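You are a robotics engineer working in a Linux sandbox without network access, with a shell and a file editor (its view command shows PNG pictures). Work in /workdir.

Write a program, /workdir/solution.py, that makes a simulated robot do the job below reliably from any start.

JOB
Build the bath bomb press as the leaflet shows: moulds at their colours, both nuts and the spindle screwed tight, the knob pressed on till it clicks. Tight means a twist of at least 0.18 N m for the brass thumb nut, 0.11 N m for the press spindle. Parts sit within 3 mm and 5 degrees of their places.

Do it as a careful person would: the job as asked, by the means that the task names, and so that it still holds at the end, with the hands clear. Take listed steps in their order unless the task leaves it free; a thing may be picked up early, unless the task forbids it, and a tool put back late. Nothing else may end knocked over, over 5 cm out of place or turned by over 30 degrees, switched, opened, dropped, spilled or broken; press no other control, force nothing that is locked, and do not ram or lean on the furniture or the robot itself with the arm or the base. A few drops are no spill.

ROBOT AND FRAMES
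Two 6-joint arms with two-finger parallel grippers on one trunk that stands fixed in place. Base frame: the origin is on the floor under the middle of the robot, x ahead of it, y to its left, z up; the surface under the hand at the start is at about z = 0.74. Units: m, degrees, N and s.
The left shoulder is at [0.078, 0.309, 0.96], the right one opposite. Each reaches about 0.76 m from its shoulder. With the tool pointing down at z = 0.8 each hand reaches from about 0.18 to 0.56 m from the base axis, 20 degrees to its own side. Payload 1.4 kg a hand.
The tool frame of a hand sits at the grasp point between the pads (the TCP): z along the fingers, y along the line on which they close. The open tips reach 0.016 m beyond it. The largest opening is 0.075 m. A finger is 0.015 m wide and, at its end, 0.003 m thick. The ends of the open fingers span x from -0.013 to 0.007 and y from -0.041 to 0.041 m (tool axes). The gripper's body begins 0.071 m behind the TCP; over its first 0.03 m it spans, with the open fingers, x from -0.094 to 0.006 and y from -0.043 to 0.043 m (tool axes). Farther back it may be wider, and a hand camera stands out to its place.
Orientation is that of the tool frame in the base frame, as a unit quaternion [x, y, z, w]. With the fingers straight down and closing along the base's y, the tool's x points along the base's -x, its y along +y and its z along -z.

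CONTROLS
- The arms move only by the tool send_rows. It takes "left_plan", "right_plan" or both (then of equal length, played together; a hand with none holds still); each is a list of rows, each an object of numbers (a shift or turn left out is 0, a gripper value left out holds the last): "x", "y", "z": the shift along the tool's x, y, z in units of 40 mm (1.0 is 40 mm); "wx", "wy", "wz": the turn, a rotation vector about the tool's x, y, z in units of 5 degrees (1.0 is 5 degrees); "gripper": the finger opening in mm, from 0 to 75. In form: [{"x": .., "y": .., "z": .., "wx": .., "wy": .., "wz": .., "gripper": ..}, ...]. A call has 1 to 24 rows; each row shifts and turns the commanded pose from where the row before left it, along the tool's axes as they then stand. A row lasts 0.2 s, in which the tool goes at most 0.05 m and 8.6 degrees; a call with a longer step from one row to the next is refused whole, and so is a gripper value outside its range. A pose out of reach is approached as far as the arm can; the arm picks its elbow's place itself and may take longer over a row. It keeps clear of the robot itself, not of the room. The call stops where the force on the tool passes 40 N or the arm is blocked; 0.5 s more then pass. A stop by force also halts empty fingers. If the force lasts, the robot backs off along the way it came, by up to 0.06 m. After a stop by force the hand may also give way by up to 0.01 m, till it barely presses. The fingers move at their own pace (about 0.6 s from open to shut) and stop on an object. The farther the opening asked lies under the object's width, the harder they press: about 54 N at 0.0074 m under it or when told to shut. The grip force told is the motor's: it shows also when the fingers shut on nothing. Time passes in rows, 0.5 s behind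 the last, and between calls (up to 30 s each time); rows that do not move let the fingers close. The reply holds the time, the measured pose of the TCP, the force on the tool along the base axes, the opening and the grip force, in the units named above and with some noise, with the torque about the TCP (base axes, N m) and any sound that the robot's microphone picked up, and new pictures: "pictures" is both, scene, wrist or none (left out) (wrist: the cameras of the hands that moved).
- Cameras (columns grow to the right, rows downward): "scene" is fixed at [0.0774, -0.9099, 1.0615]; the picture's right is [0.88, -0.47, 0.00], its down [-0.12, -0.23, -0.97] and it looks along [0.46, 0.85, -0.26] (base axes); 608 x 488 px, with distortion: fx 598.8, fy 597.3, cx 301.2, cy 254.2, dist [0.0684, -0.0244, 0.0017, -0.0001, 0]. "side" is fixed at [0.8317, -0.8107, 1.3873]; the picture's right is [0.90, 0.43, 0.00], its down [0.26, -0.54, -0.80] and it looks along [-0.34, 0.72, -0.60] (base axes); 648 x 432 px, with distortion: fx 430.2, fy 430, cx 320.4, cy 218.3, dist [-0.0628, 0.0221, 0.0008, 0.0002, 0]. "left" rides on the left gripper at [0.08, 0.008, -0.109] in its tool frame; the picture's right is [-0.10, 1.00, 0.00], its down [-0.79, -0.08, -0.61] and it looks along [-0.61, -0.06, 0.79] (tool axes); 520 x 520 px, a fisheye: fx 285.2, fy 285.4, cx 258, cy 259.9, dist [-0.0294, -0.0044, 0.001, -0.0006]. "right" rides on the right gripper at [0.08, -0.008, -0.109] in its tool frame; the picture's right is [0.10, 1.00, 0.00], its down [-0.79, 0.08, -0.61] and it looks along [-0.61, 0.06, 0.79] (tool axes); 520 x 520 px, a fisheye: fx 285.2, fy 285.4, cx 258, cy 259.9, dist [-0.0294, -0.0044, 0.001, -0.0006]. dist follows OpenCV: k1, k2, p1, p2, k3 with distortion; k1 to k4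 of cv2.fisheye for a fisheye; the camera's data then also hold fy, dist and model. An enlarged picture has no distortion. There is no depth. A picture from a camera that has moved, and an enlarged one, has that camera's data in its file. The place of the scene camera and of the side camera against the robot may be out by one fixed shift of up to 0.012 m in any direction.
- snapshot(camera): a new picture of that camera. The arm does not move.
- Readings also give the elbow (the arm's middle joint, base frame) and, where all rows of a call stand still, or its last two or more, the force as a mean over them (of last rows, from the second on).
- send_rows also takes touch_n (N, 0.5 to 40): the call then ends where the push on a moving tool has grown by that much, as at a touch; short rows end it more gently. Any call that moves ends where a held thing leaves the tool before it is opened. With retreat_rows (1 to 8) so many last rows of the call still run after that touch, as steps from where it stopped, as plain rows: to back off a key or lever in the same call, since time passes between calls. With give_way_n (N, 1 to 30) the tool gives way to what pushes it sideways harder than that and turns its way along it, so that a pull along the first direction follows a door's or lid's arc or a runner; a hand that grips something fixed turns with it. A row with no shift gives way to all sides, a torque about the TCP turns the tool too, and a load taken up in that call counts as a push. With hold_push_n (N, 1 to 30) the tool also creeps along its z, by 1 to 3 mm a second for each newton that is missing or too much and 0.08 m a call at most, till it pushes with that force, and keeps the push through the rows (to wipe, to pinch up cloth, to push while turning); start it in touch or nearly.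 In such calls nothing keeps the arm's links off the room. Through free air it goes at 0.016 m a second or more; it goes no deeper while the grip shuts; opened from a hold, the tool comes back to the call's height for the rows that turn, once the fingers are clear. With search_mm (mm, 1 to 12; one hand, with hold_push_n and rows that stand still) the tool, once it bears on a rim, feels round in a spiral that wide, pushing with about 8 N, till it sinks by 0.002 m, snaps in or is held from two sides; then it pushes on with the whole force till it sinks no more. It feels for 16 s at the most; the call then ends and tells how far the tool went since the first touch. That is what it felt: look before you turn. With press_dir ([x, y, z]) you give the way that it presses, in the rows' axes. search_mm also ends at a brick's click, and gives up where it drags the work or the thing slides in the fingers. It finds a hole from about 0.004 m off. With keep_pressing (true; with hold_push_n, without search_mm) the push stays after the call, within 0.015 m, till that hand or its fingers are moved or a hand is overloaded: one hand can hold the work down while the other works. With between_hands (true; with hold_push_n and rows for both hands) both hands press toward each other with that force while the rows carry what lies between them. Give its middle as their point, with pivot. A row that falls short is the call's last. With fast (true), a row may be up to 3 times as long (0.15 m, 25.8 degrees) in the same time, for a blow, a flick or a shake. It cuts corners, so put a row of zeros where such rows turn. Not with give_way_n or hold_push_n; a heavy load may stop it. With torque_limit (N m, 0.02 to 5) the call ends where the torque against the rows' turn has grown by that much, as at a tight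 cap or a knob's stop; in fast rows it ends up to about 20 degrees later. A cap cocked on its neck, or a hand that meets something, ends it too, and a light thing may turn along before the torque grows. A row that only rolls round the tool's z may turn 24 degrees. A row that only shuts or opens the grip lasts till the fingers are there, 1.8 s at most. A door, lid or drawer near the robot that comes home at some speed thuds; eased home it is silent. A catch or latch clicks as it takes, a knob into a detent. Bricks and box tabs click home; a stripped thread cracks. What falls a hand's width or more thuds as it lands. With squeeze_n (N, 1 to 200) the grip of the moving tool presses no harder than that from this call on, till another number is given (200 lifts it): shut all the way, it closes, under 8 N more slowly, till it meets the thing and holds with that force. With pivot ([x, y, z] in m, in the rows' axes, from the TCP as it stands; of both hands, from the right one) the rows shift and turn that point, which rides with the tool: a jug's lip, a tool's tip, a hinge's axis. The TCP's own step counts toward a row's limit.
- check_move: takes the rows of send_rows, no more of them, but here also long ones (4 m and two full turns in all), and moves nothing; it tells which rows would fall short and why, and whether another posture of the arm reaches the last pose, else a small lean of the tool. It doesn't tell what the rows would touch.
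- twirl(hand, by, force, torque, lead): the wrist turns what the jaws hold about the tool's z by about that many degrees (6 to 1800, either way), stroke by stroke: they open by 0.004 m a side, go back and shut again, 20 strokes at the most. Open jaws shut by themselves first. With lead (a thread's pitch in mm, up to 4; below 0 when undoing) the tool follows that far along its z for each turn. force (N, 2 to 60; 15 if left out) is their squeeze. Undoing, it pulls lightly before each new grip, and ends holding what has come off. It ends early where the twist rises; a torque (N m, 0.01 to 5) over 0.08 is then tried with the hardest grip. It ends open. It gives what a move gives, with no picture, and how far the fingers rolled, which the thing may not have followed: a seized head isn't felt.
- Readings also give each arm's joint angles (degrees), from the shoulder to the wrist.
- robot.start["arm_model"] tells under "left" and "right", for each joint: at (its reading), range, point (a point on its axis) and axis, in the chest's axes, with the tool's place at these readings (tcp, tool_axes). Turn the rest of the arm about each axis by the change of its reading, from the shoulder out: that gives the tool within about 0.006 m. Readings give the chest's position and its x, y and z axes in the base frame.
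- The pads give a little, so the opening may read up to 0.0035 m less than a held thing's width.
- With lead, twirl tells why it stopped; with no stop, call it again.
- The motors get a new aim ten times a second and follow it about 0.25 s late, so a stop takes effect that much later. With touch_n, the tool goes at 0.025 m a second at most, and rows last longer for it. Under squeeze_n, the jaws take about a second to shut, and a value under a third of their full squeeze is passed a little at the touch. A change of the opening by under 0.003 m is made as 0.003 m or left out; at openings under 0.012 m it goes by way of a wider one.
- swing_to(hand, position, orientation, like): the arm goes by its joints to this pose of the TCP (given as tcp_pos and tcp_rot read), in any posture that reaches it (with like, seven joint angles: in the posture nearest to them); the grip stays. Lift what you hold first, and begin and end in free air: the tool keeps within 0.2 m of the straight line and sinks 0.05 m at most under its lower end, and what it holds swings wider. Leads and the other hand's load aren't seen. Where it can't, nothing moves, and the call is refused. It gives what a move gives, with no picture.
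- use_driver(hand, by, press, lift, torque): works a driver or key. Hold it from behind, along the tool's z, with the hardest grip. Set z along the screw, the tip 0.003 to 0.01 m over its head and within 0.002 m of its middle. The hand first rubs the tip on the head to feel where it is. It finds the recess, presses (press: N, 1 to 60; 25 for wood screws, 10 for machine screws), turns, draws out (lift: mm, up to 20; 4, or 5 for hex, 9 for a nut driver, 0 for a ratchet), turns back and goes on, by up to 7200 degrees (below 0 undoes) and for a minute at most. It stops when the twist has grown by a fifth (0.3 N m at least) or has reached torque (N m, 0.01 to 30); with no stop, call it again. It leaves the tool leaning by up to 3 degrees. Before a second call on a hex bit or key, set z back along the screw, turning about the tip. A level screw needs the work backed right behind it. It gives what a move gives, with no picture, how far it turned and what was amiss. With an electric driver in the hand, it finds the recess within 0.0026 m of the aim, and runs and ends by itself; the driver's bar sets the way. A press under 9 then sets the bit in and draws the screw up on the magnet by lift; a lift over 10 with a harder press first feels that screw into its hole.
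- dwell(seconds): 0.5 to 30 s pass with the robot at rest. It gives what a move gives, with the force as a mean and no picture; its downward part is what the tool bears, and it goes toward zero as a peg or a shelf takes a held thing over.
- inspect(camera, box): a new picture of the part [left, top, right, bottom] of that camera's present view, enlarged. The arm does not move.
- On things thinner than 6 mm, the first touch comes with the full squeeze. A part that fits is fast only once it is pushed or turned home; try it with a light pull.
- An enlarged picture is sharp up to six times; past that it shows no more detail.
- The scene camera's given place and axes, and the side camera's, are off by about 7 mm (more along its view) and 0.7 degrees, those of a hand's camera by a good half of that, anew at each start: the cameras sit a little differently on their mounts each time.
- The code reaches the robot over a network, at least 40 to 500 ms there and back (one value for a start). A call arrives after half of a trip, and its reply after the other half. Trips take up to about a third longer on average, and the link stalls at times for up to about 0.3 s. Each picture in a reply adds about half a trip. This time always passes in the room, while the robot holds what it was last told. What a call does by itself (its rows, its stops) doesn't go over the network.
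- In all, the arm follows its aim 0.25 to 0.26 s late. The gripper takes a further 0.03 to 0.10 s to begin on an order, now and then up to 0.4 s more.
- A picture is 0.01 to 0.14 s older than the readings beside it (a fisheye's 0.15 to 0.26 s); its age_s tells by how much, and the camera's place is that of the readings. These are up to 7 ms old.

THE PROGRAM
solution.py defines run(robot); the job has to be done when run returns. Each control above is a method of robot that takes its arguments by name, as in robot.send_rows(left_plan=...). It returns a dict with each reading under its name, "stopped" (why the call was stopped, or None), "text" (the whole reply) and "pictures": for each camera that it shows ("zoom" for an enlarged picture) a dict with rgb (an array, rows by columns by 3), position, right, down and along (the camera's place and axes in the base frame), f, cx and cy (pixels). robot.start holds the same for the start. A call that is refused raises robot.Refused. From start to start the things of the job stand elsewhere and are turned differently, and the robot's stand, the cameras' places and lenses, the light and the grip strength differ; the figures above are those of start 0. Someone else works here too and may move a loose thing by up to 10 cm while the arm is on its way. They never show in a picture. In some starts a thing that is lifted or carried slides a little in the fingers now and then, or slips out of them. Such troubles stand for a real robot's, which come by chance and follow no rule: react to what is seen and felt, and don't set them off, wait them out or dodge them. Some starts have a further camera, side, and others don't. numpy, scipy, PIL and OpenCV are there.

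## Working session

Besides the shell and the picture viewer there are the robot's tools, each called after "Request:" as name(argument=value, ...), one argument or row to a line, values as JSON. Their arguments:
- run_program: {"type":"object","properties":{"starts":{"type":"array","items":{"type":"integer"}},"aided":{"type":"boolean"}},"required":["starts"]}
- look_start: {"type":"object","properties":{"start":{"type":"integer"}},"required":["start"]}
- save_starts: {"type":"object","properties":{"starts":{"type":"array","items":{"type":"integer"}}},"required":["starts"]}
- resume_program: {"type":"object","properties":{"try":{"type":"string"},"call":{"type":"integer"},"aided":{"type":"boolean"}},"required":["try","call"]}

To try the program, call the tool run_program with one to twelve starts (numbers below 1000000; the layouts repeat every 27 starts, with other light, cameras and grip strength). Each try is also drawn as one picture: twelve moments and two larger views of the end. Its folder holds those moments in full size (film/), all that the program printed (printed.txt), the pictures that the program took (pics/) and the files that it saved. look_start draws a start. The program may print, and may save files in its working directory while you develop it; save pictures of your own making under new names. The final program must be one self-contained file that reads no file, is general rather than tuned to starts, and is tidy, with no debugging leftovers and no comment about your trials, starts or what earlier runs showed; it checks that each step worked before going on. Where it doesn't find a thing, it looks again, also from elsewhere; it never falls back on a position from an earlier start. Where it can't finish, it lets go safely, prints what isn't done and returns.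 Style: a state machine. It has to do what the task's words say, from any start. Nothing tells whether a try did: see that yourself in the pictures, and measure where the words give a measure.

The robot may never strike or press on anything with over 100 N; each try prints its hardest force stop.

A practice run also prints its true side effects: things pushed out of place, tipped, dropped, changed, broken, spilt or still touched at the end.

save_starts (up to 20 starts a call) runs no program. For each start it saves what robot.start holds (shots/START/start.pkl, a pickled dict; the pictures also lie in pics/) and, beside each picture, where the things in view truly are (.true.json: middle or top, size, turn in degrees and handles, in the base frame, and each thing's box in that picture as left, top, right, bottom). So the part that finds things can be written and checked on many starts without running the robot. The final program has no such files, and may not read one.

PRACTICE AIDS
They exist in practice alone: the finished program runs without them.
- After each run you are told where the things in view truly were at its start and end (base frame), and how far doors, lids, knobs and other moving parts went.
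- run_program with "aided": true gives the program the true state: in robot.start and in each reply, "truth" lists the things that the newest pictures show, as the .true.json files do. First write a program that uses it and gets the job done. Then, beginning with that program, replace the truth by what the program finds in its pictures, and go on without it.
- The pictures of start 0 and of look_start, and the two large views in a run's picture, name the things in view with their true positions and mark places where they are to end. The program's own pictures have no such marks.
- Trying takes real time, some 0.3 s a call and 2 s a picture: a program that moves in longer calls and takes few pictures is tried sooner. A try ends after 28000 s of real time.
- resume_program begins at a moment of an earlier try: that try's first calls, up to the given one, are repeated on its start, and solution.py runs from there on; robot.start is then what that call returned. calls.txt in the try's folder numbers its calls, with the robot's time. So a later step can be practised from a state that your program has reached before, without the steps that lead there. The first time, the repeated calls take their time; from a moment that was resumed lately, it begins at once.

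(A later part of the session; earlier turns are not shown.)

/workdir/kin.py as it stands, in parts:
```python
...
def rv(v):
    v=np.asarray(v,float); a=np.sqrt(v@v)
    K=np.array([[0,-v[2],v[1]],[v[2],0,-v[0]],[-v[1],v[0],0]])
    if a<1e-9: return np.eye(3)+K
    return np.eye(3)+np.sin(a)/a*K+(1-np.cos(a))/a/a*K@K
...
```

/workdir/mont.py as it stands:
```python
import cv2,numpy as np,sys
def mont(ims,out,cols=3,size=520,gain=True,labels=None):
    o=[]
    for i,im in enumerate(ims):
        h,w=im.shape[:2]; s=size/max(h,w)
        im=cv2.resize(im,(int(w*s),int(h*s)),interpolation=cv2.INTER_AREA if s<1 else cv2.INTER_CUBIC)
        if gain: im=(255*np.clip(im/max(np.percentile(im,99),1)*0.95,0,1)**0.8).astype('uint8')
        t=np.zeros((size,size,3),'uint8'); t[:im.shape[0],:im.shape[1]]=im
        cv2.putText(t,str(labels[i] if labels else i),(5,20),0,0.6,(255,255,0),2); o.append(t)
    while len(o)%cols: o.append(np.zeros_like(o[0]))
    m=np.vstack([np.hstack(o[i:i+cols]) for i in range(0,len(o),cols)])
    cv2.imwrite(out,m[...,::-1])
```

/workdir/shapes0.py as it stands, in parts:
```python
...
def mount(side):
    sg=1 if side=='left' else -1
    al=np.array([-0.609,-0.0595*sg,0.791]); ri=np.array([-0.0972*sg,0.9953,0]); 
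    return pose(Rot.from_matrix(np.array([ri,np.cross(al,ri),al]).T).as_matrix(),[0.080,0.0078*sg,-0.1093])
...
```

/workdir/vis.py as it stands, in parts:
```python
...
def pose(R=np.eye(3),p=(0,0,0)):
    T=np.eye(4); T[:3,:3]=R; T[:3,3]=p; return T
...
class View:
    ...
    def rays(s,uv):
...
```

View /workdir/v/a.png

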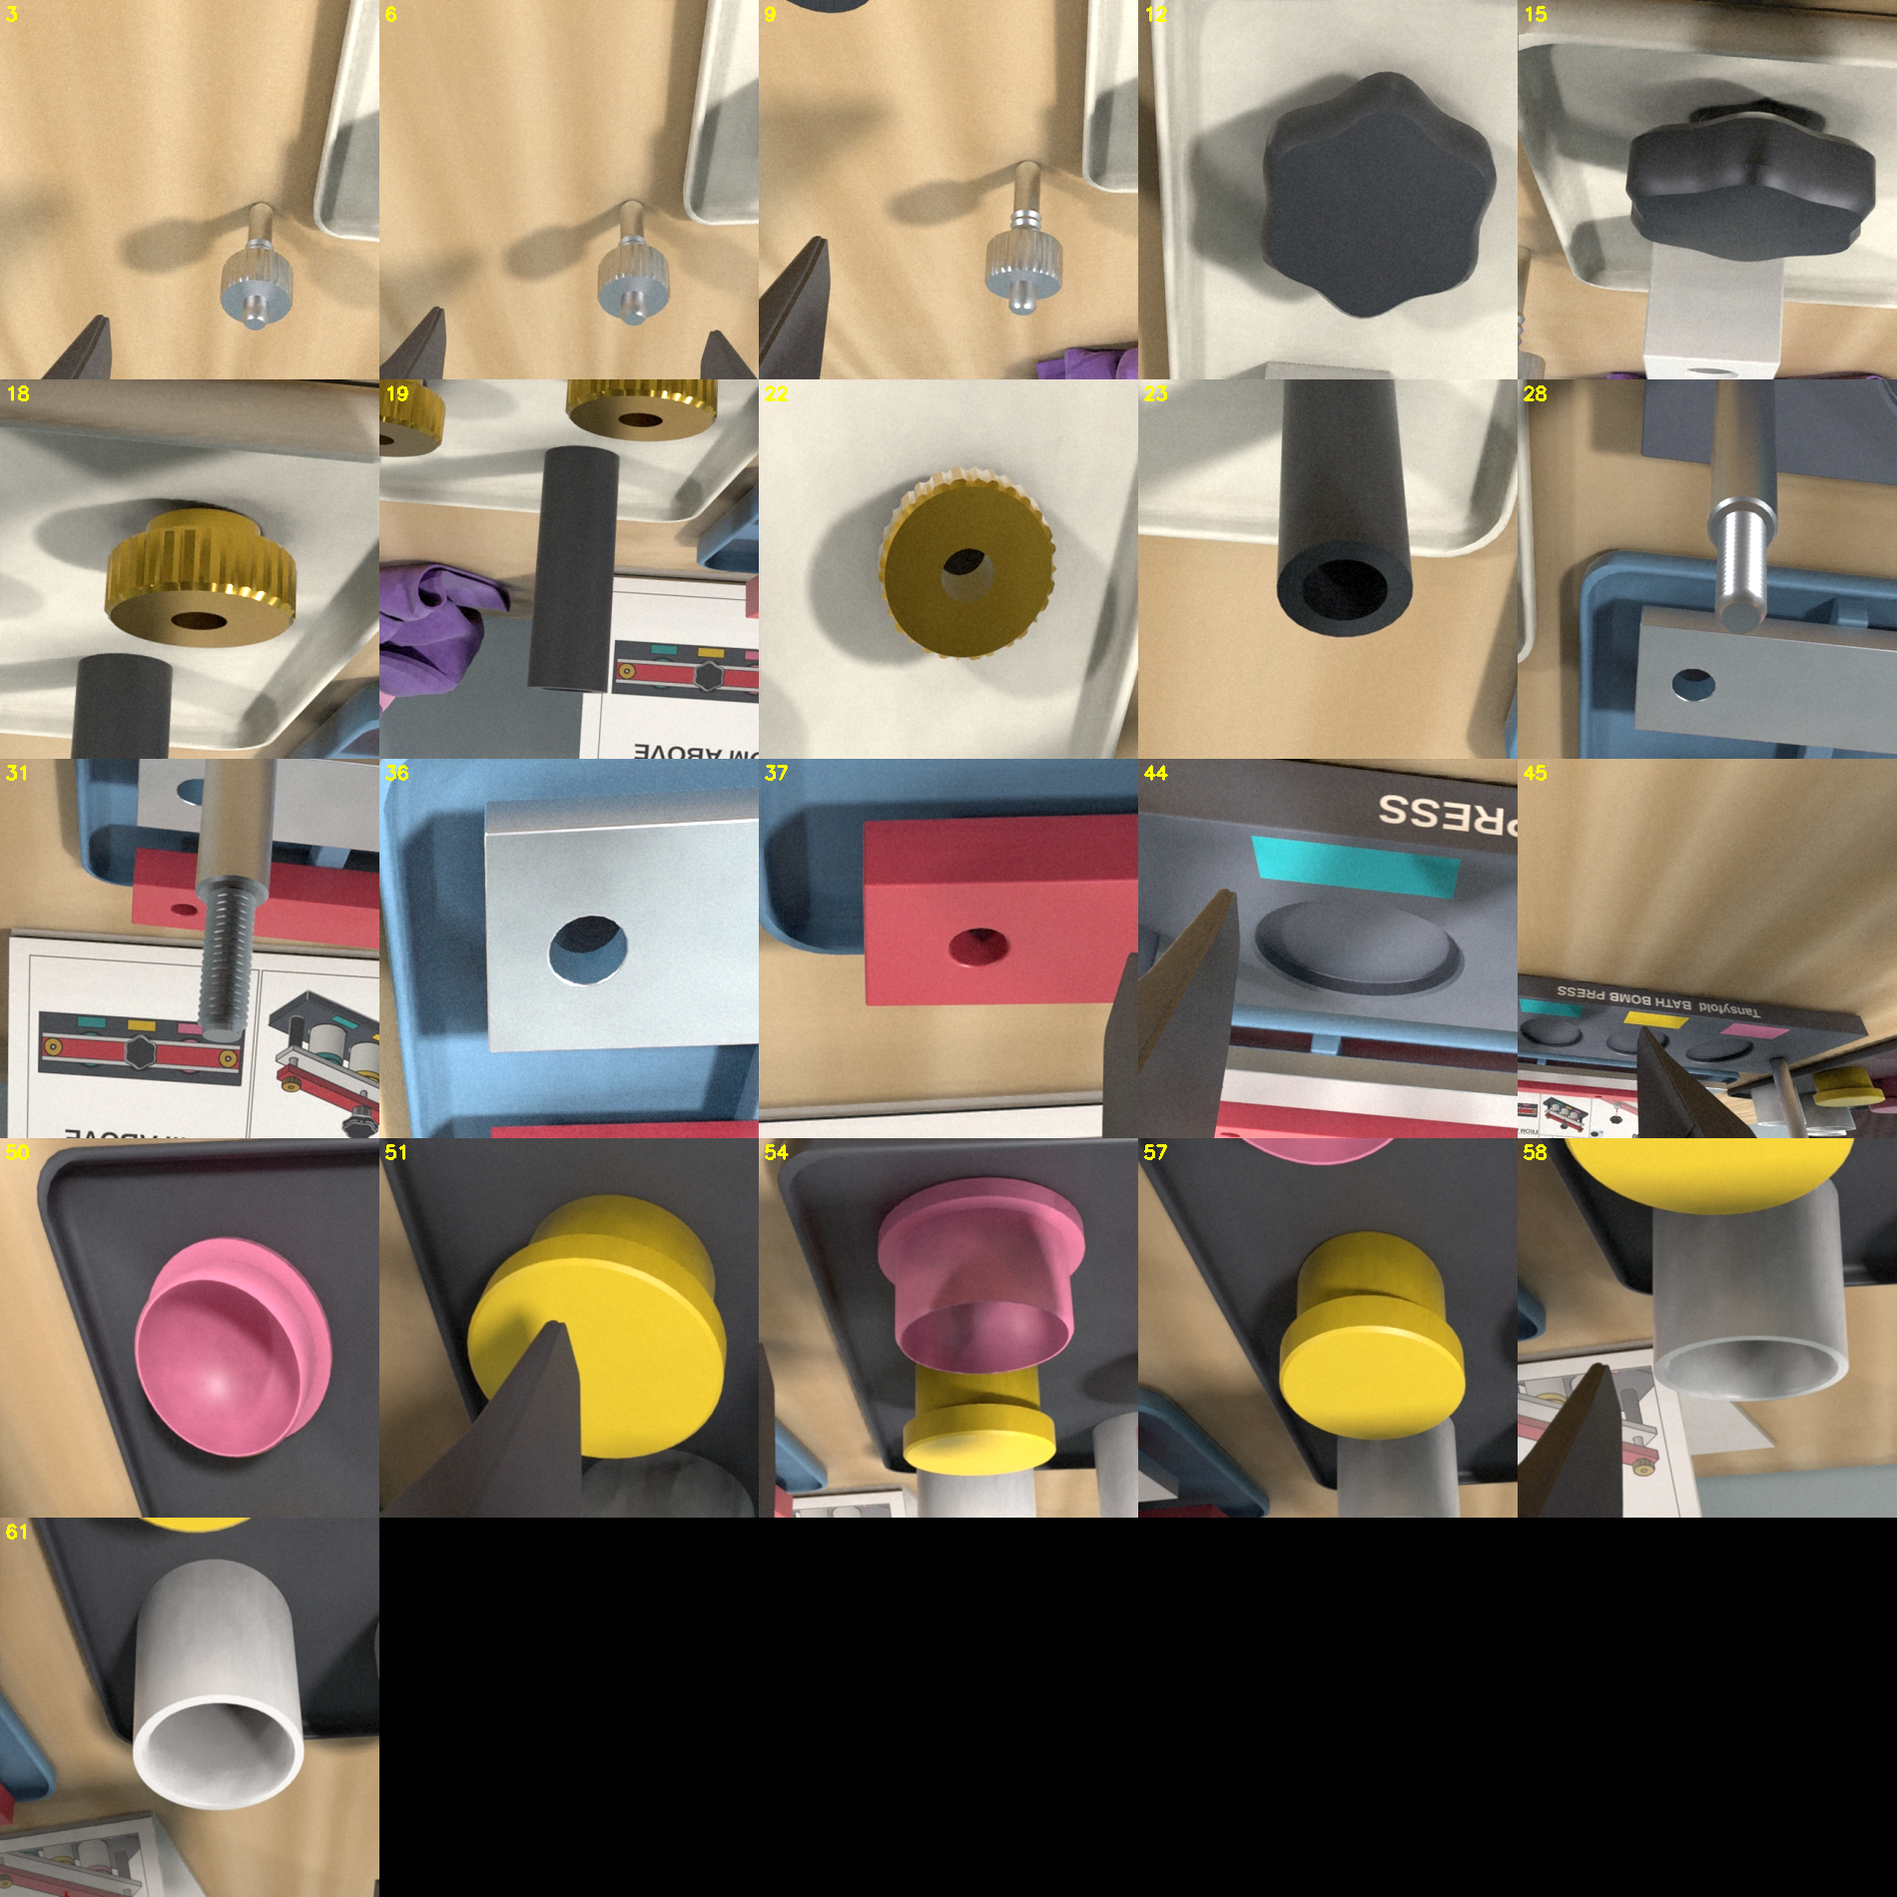

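```bash
cd /workdir; export GAM=2.2 OMP_NUM_THREADS=1; cat > fing.py <<'EOF'
import pickle
from shapes0 import *
from mont import *
from calib import step
np.set_printoptions(precision=2,suppress=True,linewidth=170)
L=pickle.load(open('runs/005_start0/log.pkl','rb'))
M=mount('right')@pose(rv(np.radians([-0.35,0.25,0.2])),[-0.0009,0.0023,0.006])
v=View(L[44][2]['pictures']['right'])
def bp(px,ax,val):
    d=M[:3,:3]@v.rays(np.array([px])/1.7+[50-0.2,190-0.2])[0]; o=M[:3,3]; return (o+d*(val-o[ax])/d[ax])*1000
print('outer',[bp(p,0,0.005) for p in ((492,62),(515,100),(560,150),(622,203),(662,270))])
print('inner',[bp(p,1,0.0375) for p in ((483,62),(477,95),(476,200),(472,340))])
print('outerL',[bp(p,0,0.005) for p in ((220,40),(190,78),(140,128),(70,190),(22,270))])
print('innerL',[bp(p,1,-0.0375) for p in ((229,41),(230,75),(220,170),(207,278))])
EOF
python3 fing.py
```

```text
outer [array([ 5.  , 41.4 , 16.29]), array([ 5.  , 43.35, -3.11]), array([  5.  ,  50.22, -23.12]), array([  5.  ,  61.45, -40.95]), array([  5.  ,  64.31, -60.78])]
inner [array([ 6.22, 37.5 , 13.56]), array([-3.88, 37.5 , 10.84]), array([-23.8 ,  37.5 , -13.65]), array([-46.79,  37.5 , -47.52])]
outerL [array([  5.  , -40.11,  16.1 ]), array([  5.  , -43.54,  -4.58]), array([  5.  , -50.11, -25.93]), array([  5.  , -59.41, -47.24]), array([  5.  , -61.69, -68.38])]
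innerL [array([  4.52, -37.5 ,  16.64]), array([ -6.88, -37.5 ,  15.75]), array([-26.08, -37.5 ,  -5.96]), array([-40.4 , -37.5 , -34.84])]
```

```bash
cd /workdir; ls; wc -l *.py; cat kin.py exp_head.py
```

```text
armfit.py
armfit2.py
armfit3.py
c0.txt
c13.txt
cal0.pkl
cal13.pkl
calib.py
cam.py
e1.py
e2.py
e3.py
e4.py
exp_head.py
fing.py
kin.py
mont.py
pics
runs
shapes0.py
shots
solution.py
start0
t1.py
truth.py
v
vis.py
   30 armfit.py
   22 armfit2.py
   17 armfit3.py
   75 calib.py
   22 cam.py
   18 e1.py
   41 e2.py
   36 e3.py
   33 e4.py
   36 exp_head.py
   14 fing.py
   39 kin.py
   12 mont.py
   54 shapes0.py
  108 solution.py
   10 t1.py
    7 truth.py
  102 vis.py
  676 total
import numpy as np
from scipy.spatial.transform import Rotation as Rot
JI=[0,1,3,4,5,6]
def rv(v):
    v=np.asarray(v,float); a=np.sqrt(v@v)
    K=np.array([[0,-v[2],v[1]],[v[2],0,-v[0]],[-v[1],v[0],0]])
    if a<1e-9: return np.eye(3)+K
    return np.eye(3)+np.sin(a)/a*K+(1-np.cos(a))/a/a*K@K
def lg(R): return Rot.from_matrix(R).as_rotvec()
class Kin:
    def __init__(s,start,side):
        m=start['arm_model'][side]
        s.c=np.array(start['chest position'])
        s.q0=np.radians(m['at'])[JI]; s.rng=np.radians(m['range'])[JI]
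        s.pt=np.array(m['point'])[JI]+s.c; ax=np.array(m['axis'])[JI]; s.ax=ax/np.linalg.norm(ax,axis=1)[:,None]
        s.p0=np.array(m['tcp'])+s.c; s.R0=Rot.from_matrix(np.array(m['tool_axes']).T).as_matrix()
    def fk(s,q,full=False):
        R=np.eye(3); t=np.zeros(3); A=[];P=[]
        for i in range(6):
            A.append(R@s.ax[i]); P.append(R@s.pt[i]+t)
            Ri=rv(s.ax[i]*(q[i]-s.q0[i])); t=R@(s.pt[i]-Ri@s.pt[i])+t; R=R@Ri
        p=R@s.p0+t; R=R@s.R0
        if full: return p,R,np.array(A),np.array(P)
        return p,R
    def jac(s,q):
        p,R,A,P=s.fk(q,True)
        return p,R,np.vstack([np.cross(A,p-P).T,A.T])
    def ik(s,p,R,q=None,n=60):
        q=(s.q0 if q is None else q).copy()
        for _ in range(n):
            pp,RR,J=s.jac(q); e=np.r_[p-pp,0.2*lg(R@RR.T)]; J[3:]*=0.2
            if np.abs(e).max()<2e-5: break
            d=J.T@np.linalg.solve(J@J.T+(1e-5+0.02*e@e)*np.eye(6),e)
            q=np.clip(q+d*min(1,0.4/np.abs(d).max()),s.rng[:,0],s.rng[:,1])
        return q,np.linalg.norm(e)
def tool(yaw,tilt=0,lean=0):
    """yaw: heading the camera looks along (deg); tilt: fingers forward"""
    D=np.diag([-1.,1,-1])
    return rv([0,0,np.radians(yaw)])@rv([np.radians(lean),0,0])@rv([0,-np.radians(tilt),0])@D
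import pickle,os,time
np.set_printoptions(precision=2,suppress=True,linewidth=170)
LOG=[]
class Rec:
    def __init__(s,robot): s.r=robot; s.start=robot.start; s.Refused=robot.Refused; s.last=robot.start; s.tag=None; LOG.append(('start',{},robot.start,None))
    def __getattr__(s,n):
        def f(**k):
            r=getattr(s.r,n)(**k); LOG.append((n,k,r,s.tag))
            if 'left_tcp_pos' in r: s.last=r
            return r
        return f
def save(): pickle.dump(LOG,open('log.pkl','wb'))
class Arm:
    def __init__(s,rob,side):
        s.rob=rob; s.side=side; s.k=Kin(rob.start,side); s.p,s.R=s.read()
    def read(s):
        r=s.rob.last
        return np.array(r[s.side+'_tcp_pos']),Rot.from_quat(r[s.side+'_tcp_rot']).as_matrix()
    def q(s): return np.radians(s.rob.last[s.side+'_joint angles'])[JI]
    def rows(s,p,R,step=0.04,ang=8):
        d=np.asarray(p)-s.p; w=lg(s.R.T@R)
        n=max(1,int(np.ceil(max(np.linalg.norm(d)/step,np.degrees(np.linalg.norm(w))/ang))))
        out=[]
        for i in range(n):
            t=(s.R@rv(w*i/n)).T@d/n/0.04; u=np.degrees(w)/n/5
            out.append(dict(x=t[0],y=t[1],z=t[2],wx=u[0],wy=u[1],wz=u[2]))
        s.p=np.array(p,float); s.R=R
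        return [{k:float(v) for k,v in o.items()} for o in out]
    def go(s,p,R=None,step=0.04,**k):
        rows=s.rows(p,s.R if R is None else R,step)
        for i in range(0,len(rows),24):
            r=s.rob.send_rows(**{s.side+'_plan':rows[i:i+24]},**(k if i+24>=len(rows) else {}))
        return r
    def show(s,t=''):
        p,R=s.read(); r=s.rob.last
        print(t,'%.1f'%r['clock'],'cmd',s.p*1000,'err',(p-s.p)*1000,np.degrees(lg(R@s.R.T)),'F',np.array(r[s.side+'_contact_force']),'q',np.degrees(s.q()),r['stopped'])
```

```bash
cd /workdir; cat vis.py shapes0.py
```

```text
import numpy as np, cv2
from kin import *
import os
GAM=float(os.environ.get('GAM',1))
def pose(R=np.eye(3),p=(0,0,0)):
    T=np.eye(4); T[:3,:3]=R; T[:3,3]=p; return T
def inv(T): return pose(T[:3,:3].T,-T[:3,:3].T@T[:3,3])
def app(T,X): return X@T[:3,:3].T+T[:3,3]
def unit(v): return v/np.maximum(np.linalg.norm(v,axis=-1,keepdims=True),1e-12)
class View:
    def __init__(s,c):
        s.rgb=c['rgb']; s.h,s.w=s.rgb.shape[:2]; s.model=c.get('model'); s.k=c.get('dist')
        s.f=np.array([c['f'],c.get('fy',c['f'])]); s.c=np.array([c['cx'],c['cy']])
        s.read=pose(Rot.from_matrix(np.array([c['right'],c['down'],c['along']]).T).as_matrix(),c['position'])
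        s.img=cv2.GaussianBlur((s.rgb.astype('float32')+6)**GAM,(0,0),0.7)
    def project(s,X):
        if s.model=='fisheye':
            r=np.hypot(X[...,0],X[...,1]); t=np.arctan2(r,X[...,2]); k=s.k; t2=np.minimum(t*t,2)
            uv=X[...,:2]*(t*(1+t2*(k[0]+t2*(k[1]+t2*(k[2]+t2*k[3]))))/np.maximum(r,1e-9))[...,None]
        else:
            uv=X[...,:2]/np.maximum(X[...,2:],1e-4)
            if s.model=='radial':
                k=s.k; u,v=uv[...,0],uv[...,1]; r2=u*u+v*v; g=1+k[0]*r2+k[1]*r2*r2
                uv=np.stack([u*g+2*k[2]*u*v+k[3]*(r2+2*u*u), v*g+k[2]*(r2+2*v*v)+2*k[3]*u*v],-1)
        return uv*s.f+s.c
    def rays(s,uv):
        d=(np.asarray(uv,float)-s.c)/s.f
        if s.model=='fisheye':
            r=np.linalg.norm(d,axis=-1,keepdims=True); t=r.copy(); k=s.k
            for _ in range(6): t2=t*t; t=r/(1+t2*(k[0]+t2*(k[1]+t2*(k[2]+t2*k[3]))))
            return np.concatenate([d/np.maximum(r,1e-9)*np.sin(t),np.cos(t)],-1)
        if s.model=='radial':
            d0=d.copy()
            for _ in range(8): d=d+d0-(s.project(np.concatenate([d,np.ones_like(d[...,:1])],-1))-s.c)/s.f
        return unit(np.concatenate([d,np.ones_like(d[...,:1])],-1))
    def inside(s,uv,m=4):
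        ok=(uv[:,0]>m)&(uv[:,0]<s.w-1-m)&(uv[:,1]>m)&(uv[:,1]<s.h-1-m)
        if s.model=='fisheye': ok&=np.linalg.norm(uv-s.c,axis=1)<285-m
        return ok
    def sample(s,uv):
        u=uv.astype('float32').reshape(len(uv),-1,2)
        return cv2.remap(s.img,u[...,0],u[...,1],cv2.INTER_LINEAR,borderMode=cv2.BORDER_REPLICATE).reshape(uv.shape[:-1]+(3,))
class Shape:
    def __init__(s): s.X=[]; s.T=[]; s.tag=[]; s.sides=[]; s.cyls=[]; s.boxes=[]
    def circle(s,r,z,x=0,y=0,n=None,tag=''):
        n=n or 40; a=(np.arange(n)+0.5)*2*np.pi/n
        s.X+=list(np.c_[x+r*np.cos(a),y+r*np.sin(a),np.full(n,z)]); s.T+=list(np.c_[-np.sin(a),np.cos(a),0*a]); s.tag+=[tag]*n
    def seg(s,a,b,n,tag=''):
        a,b=np.array(a,float),np.array(b,float); t=(np.arange(n)+0.8)/(n+0.6)
        s.X+=list(a+t[:,None]*(b-a)); s.T+=[unit(b-a)]*n; s.tag+=[tag]*n
    def rect(s,x0,x1,y0,y1,z,nx,ny,tag=''):
        for x in (x0,x1): s.seg((x,y0,z),(x,y1,z),ny,tag)
        for y in (y0,y1): s.seg((x0,y,z),(x1,y,z),nx,tag)
    def cyl(s,r,z0,z1,x=0,y=0,bore=0,n=6,tag=''):
        s.cyls.append((x,y,bore,r,z0,z1))
        if n: s.sides.append((x,y,r,z0,z1,n,tag))
    def points(s,C):
        X=[np.array(s.X).reshape(-1,3)]; T=[np.array(s.T).reshape(-1,3)]; tag=list(s.tag)
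        for x,y,r,z0,z1,n,tg in s.sides:
            a0=np.arctan2(C[1]-y,C[0]-x); da=np.arccos(min(r/np.hypot(C[0]-x,C[1]-y),1))
            z=z0+(z1-z0)*(np.arange(n)+0.8)/(n+0.6)
            for a in (a0-da,a0+da):
                X.append(np.c_[np.full(n,x+r*np.cos(a)),np.full(n,y+r*np.sin(a)),z]); T.append(np.tile([0,0,1.],(n,1))); tag+=[tg]*n
        return np.vstack(X),np.vstack(T),np.array(tag)
    def hides(s,X,C,g):
        D=C-X; L=np.linalg.norm(D,axis=1); D=D/L[:,None]; D=np.where(np.abs(D)<1e-9,1e-9,D); hid=np.zeros(len(X),bool)
        for lo,hi in s.boxes:
            a,b=(np.array(lo)-g-X)/D,(np.array(hi)+g-X)/D
            hid|=np.minimum(np.maximum(a,b).min(1),L)>np.maximum(np.minimum(a,b).max(1),0)
        A=D[:,0]**2+D[:,1]**2
        for x,y,ri,ro,z0,z1 in s.cyls:
            a,b=(z0-g-X[:,2])/D[:,2],(z1+g-X[:,2])/D[:,2]
            P=X[:,:2]-(x,y); m=-(P*D[:,:2]).sum(1)/A; d2=(P*P).sum(1)-m*m*A
            h=np.sqrt(np.maximum((ro+g)**2-d2,0)/A)
            t0=np.maximum(np.maximum(np.minimum(a,b),0),m-h); t1=np.minimum(np.minimum(np.maximum(a,b),L),m+h)
            hit=t1>t0
            if ri>0:
                h=np.sqrt(np.maximum((ri-g)**2-d2,0)/A); hit&=(t0<m-h)|(t1>m+h)
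            hid|=hit
        return hid
def finger_hulls(w):
    F=np.array([[0.005,0,0.017],[-0.005,0,0.017],[0.005,0.004,0.017],[-0.005,0.004,0.017],[0.007,0,-0.07],[-0.094,0,-0.07],[0.007,0.03,-0.05],[0.007,0.03,-0.07],[-0.094,0.02,-0.07]])
    H=[(F+[0,w/2,0])*[1,sg,1] for sg in (1,-1)]
    H.append(np.array([[x,y,z] for x in (0.008,-0.094) for y in (-0.045,0.045) for z in (-0.056,-0.105)]))
    return H
def search(view,Xc,Tc,reach):
    """edge search along normals; returns uv, normal, found offset, strength"""
    uv=view.project(Xc); t=unit(view.project(Xc+1e-4*Tc)-uv); n=np.c_[-t[:,1],t[:,0]]
    o=np.arange(-reach-1.5,reach+1.51,0.5)
    G=uv[:,None,None]+o[None,:,None,None]*n[:,None,None]+np.array([-1.5,0,1.5])[None,None,:,None]*t[:,None,None]
    P=view.sample(G).mean(2); d=P[:,4:]-P[:,:-4]; o=o[2:-2]; g=np.linalg.norm(d*(0.5/GAM)*P.mean(1,keepdims=True)**(0.5/GAM-1),axis=2)/2
    m=g[:,1:-1]; pk=(m>=g[:,:-2])&(m>g[:,2:])
    sc=pk*np.sqrt(m)*np.exp(-0.5*(o[1:-1]/(0.7*reach+0.5))**2)*(m>0.25*m.max(1,keepdims=True))
    i=sc.argmax(1)+1; k=np.arange(len(i)); a,b,c=g[k,i-1],g[k,i],g[k,i+1]
    off=o[i]+0.25*(a-c)/np.minimum(a-2*b+c,-1e-6)
    return uv,n,off,b*(sc.max(1)>0)
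def draw(view,uv,col,im=None,sc=2):
    if im is None:
        im=cv2.resize(view.rgb,None,fx=sc,fy=sc,interpolation=cv2.INTER_CUBIC); im=(255*np.clip(im/np.percentile(im,99),0,1)**0.8).astype('uint8')
    for u in uv:
        if np.abs(u).max()<3000: cv2.circle(im,tuple(int(x) for x in ((u+0.5)*sc-0.5)*16),16,col,-1,cv2.LINE_AA,4)
    return im
from vis import *
D0=dict(th=18,xo=6,pk=78,pr=28.5,py=138,r1=6,r2=4,h1=99,h2=121,lx=-44,lw=8,ll=22.5,
 Lr=23,Lf=5,Ur=23,Uf=10,Si=23.8,Ph=6.7,Hh=4.7,Hc=6.5,Ti=7,To=10.8,Th=63,Nh=4,Nb=9,Nz=4,Nr=15,Nt=15,So=27.5,Lo=27,Uo=27,Lh=30,Uh=36,Sh=52)
def build(D):
    d={k:v/1000 for k,v in D.items()}; globals().update(d); S={}
    s=S['base']=Shape()
    s.rect(-0.048-xo,0.048-xo,-0.16,0.16,0,10,36,'top'); s.rect(-0.048-xo,0.048-xo,-0.16,0.16,-th,10,36,'bot'); s.boxes.append(((-0.048-xo,-0.16,-th),(0.048-xo,0.16,0)))
    for y in (-pk,0,pk): s.circle(pr,0,0,y,tag='pocket'); s.rect(lx-lw,lx+lw,y-ll,y+ll,0,3,7,'label')
    for y in (-py,py):
        s.cyl(r1,0,h1,0,y,n=14,tag='post'); s.cyl(r2,h1,h2,0,y,n=4,tag='stud'); s.circle(r1,h1,0,y,12,'sh'); s.circle(r2,h2,0,y,10,'tip')
    s=S['lower']=Shape(); s.cyl(Lo,0,Lf,n=0); s.cyl(Lr,Lf,Lh,n=5,tag='side'); s.circle(Lo,0,tag='b'); s.circle(Lo,Lf,tag='f'); s.circle(Lr,Lh,tag='t')
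    s=S['upper']=Shape(); s.cyl(Ur,0,Uh-Uf,n=5,tag='side'); s.cyl(Uo,Uh-Uf,Uh,n=2); s.circle(Ur,0,tag='b'); s.circle(Uo,Uh-Uf,tag='f'); s.circle(Uo,Uh,tag='t')
    s=S['sleeve']=Shape(); s.cyl(So,0,Sh,bore=Si,n=8,tag='side'); s.circle(So,0,tag='b'); s.circle(So,Sh,tag='t'); s.circle(Si,Sh,tag='ti')
    s=S['tube']=Shape(); s.cyl(To,0,Th,bore=Ti,n=10,tag='side'); s.circle(To,0,n=24,tag='b'); s.circle(To,Th,n=24,tag='t'); s.circle(Ti,Th,n=16,tag='ti')
    s=S['nut']=Shape(); s.cyl(Nr,Nz,Nt,n=2,tag='side'); s.circle(Nr,Nz,n=30,tag='b'); s.circle(Nr,Nt,n=30,tag='t'); s.circle(Nh,Nt,n=12,tag='ti')
    for nm,w,h,r in (('plate',0.022,0.01,Ph),('bar',0.015,0.014,Hh)):
        s=S[nm]=Shape(); s.rect(-w,w,-0.155,0.155,h,5,30,'t'); s.rect(-w,w,-0.155,0.155,0,5,30,'b'); s.boxes.append(((-w,-0.155,0),(w,0.155,h)))
        for y in (-py,py): s.circle(r,h,0,y,14,'hole')
    s.circle(Hc,h,n=14,tag='hole')
    return S
KIND={'press base':'base','mould sleeve':'sleeve','stop tube':'tube','brass thumb nut':'nut','wide press plate':'plate','red head bar':'bar'}
def scene(start):
    from truth import things
    O=[]
    for t in things(start):
        k=KIND.get(t['name']) or t['name'].split()[1]
        R=rv([0,0,np.radians(t['yaw']+90)]) if k in('base','plate','bar') else np.eye(3)
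        p=np.array([*t['centre'][:2],t['foot_top_z'][0]])
        if k=='base': p+=R@[0.006,0,0.018]
        O.append([k,pose(R,p),t['name']])
    return O
MOUNT={}
def mount(side):
    sg=1 if side=='left' else -1
    al=np.array([-0.609,-0.0595*sg,0.791]); ri=np.array([-0.0972*sg,0.9953,0]); 
    return pose(Rot.from_matrix(np.array([ri,np.cross(al,ri),al]).T).as_matrix(),[0.080,0.0078*sg,-0.1093])
def grip_hides(side,w,Xc):
    X=Xc[:,:2]/np.maximum(Xc[:,2:],1e-3); hid=np.zeros(len(X),bool)
    for H in finger_hulls(w):
        P=app(inv(mount(side)),H); h=cv2.convexHull((P[:,:2]/P[:,2:]).astype('float32'))[:,0].astype(float)
        e=unit(np.roll(h,-1,0)-h); d=(X[:,None,0]-h[:,0])*e[:,1]-(X[:,None,1]-h[:,1])*e[:,0]
        hid|=(d<0.035).all(1)
    return hid
def visible(view,Tc,O,S,side,w):
    out=[]; C=Tc[:3,3]
    for i,(k,T,_) in enumerate(O):
        Cl=app(inv(T),C); X,Tg,tag=S[k].points(Cl); Xw=app(T,X); Xc=app(inv(Tc),Xw)
        ok=view.inside(view.project(Xc))&(Xc[:,2]>0.02)
        if side: ok&=~grip_hides(side,w,Xc)
        if ok.any():
            for j,(k2,T2,_) in enumerate(O):
                Ti=inv(T2); ok&=~S[k2].hides(app(Ti,Xw),app(Ti,C),-0.0002 if i==j else 0.0007)
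        out.append((np.nonzero(ok)[0],Xc[ok],Tg[ok]@(Tc[:3,:3].T@T[:3,:3]).T,tag[ok]))
    return out
```

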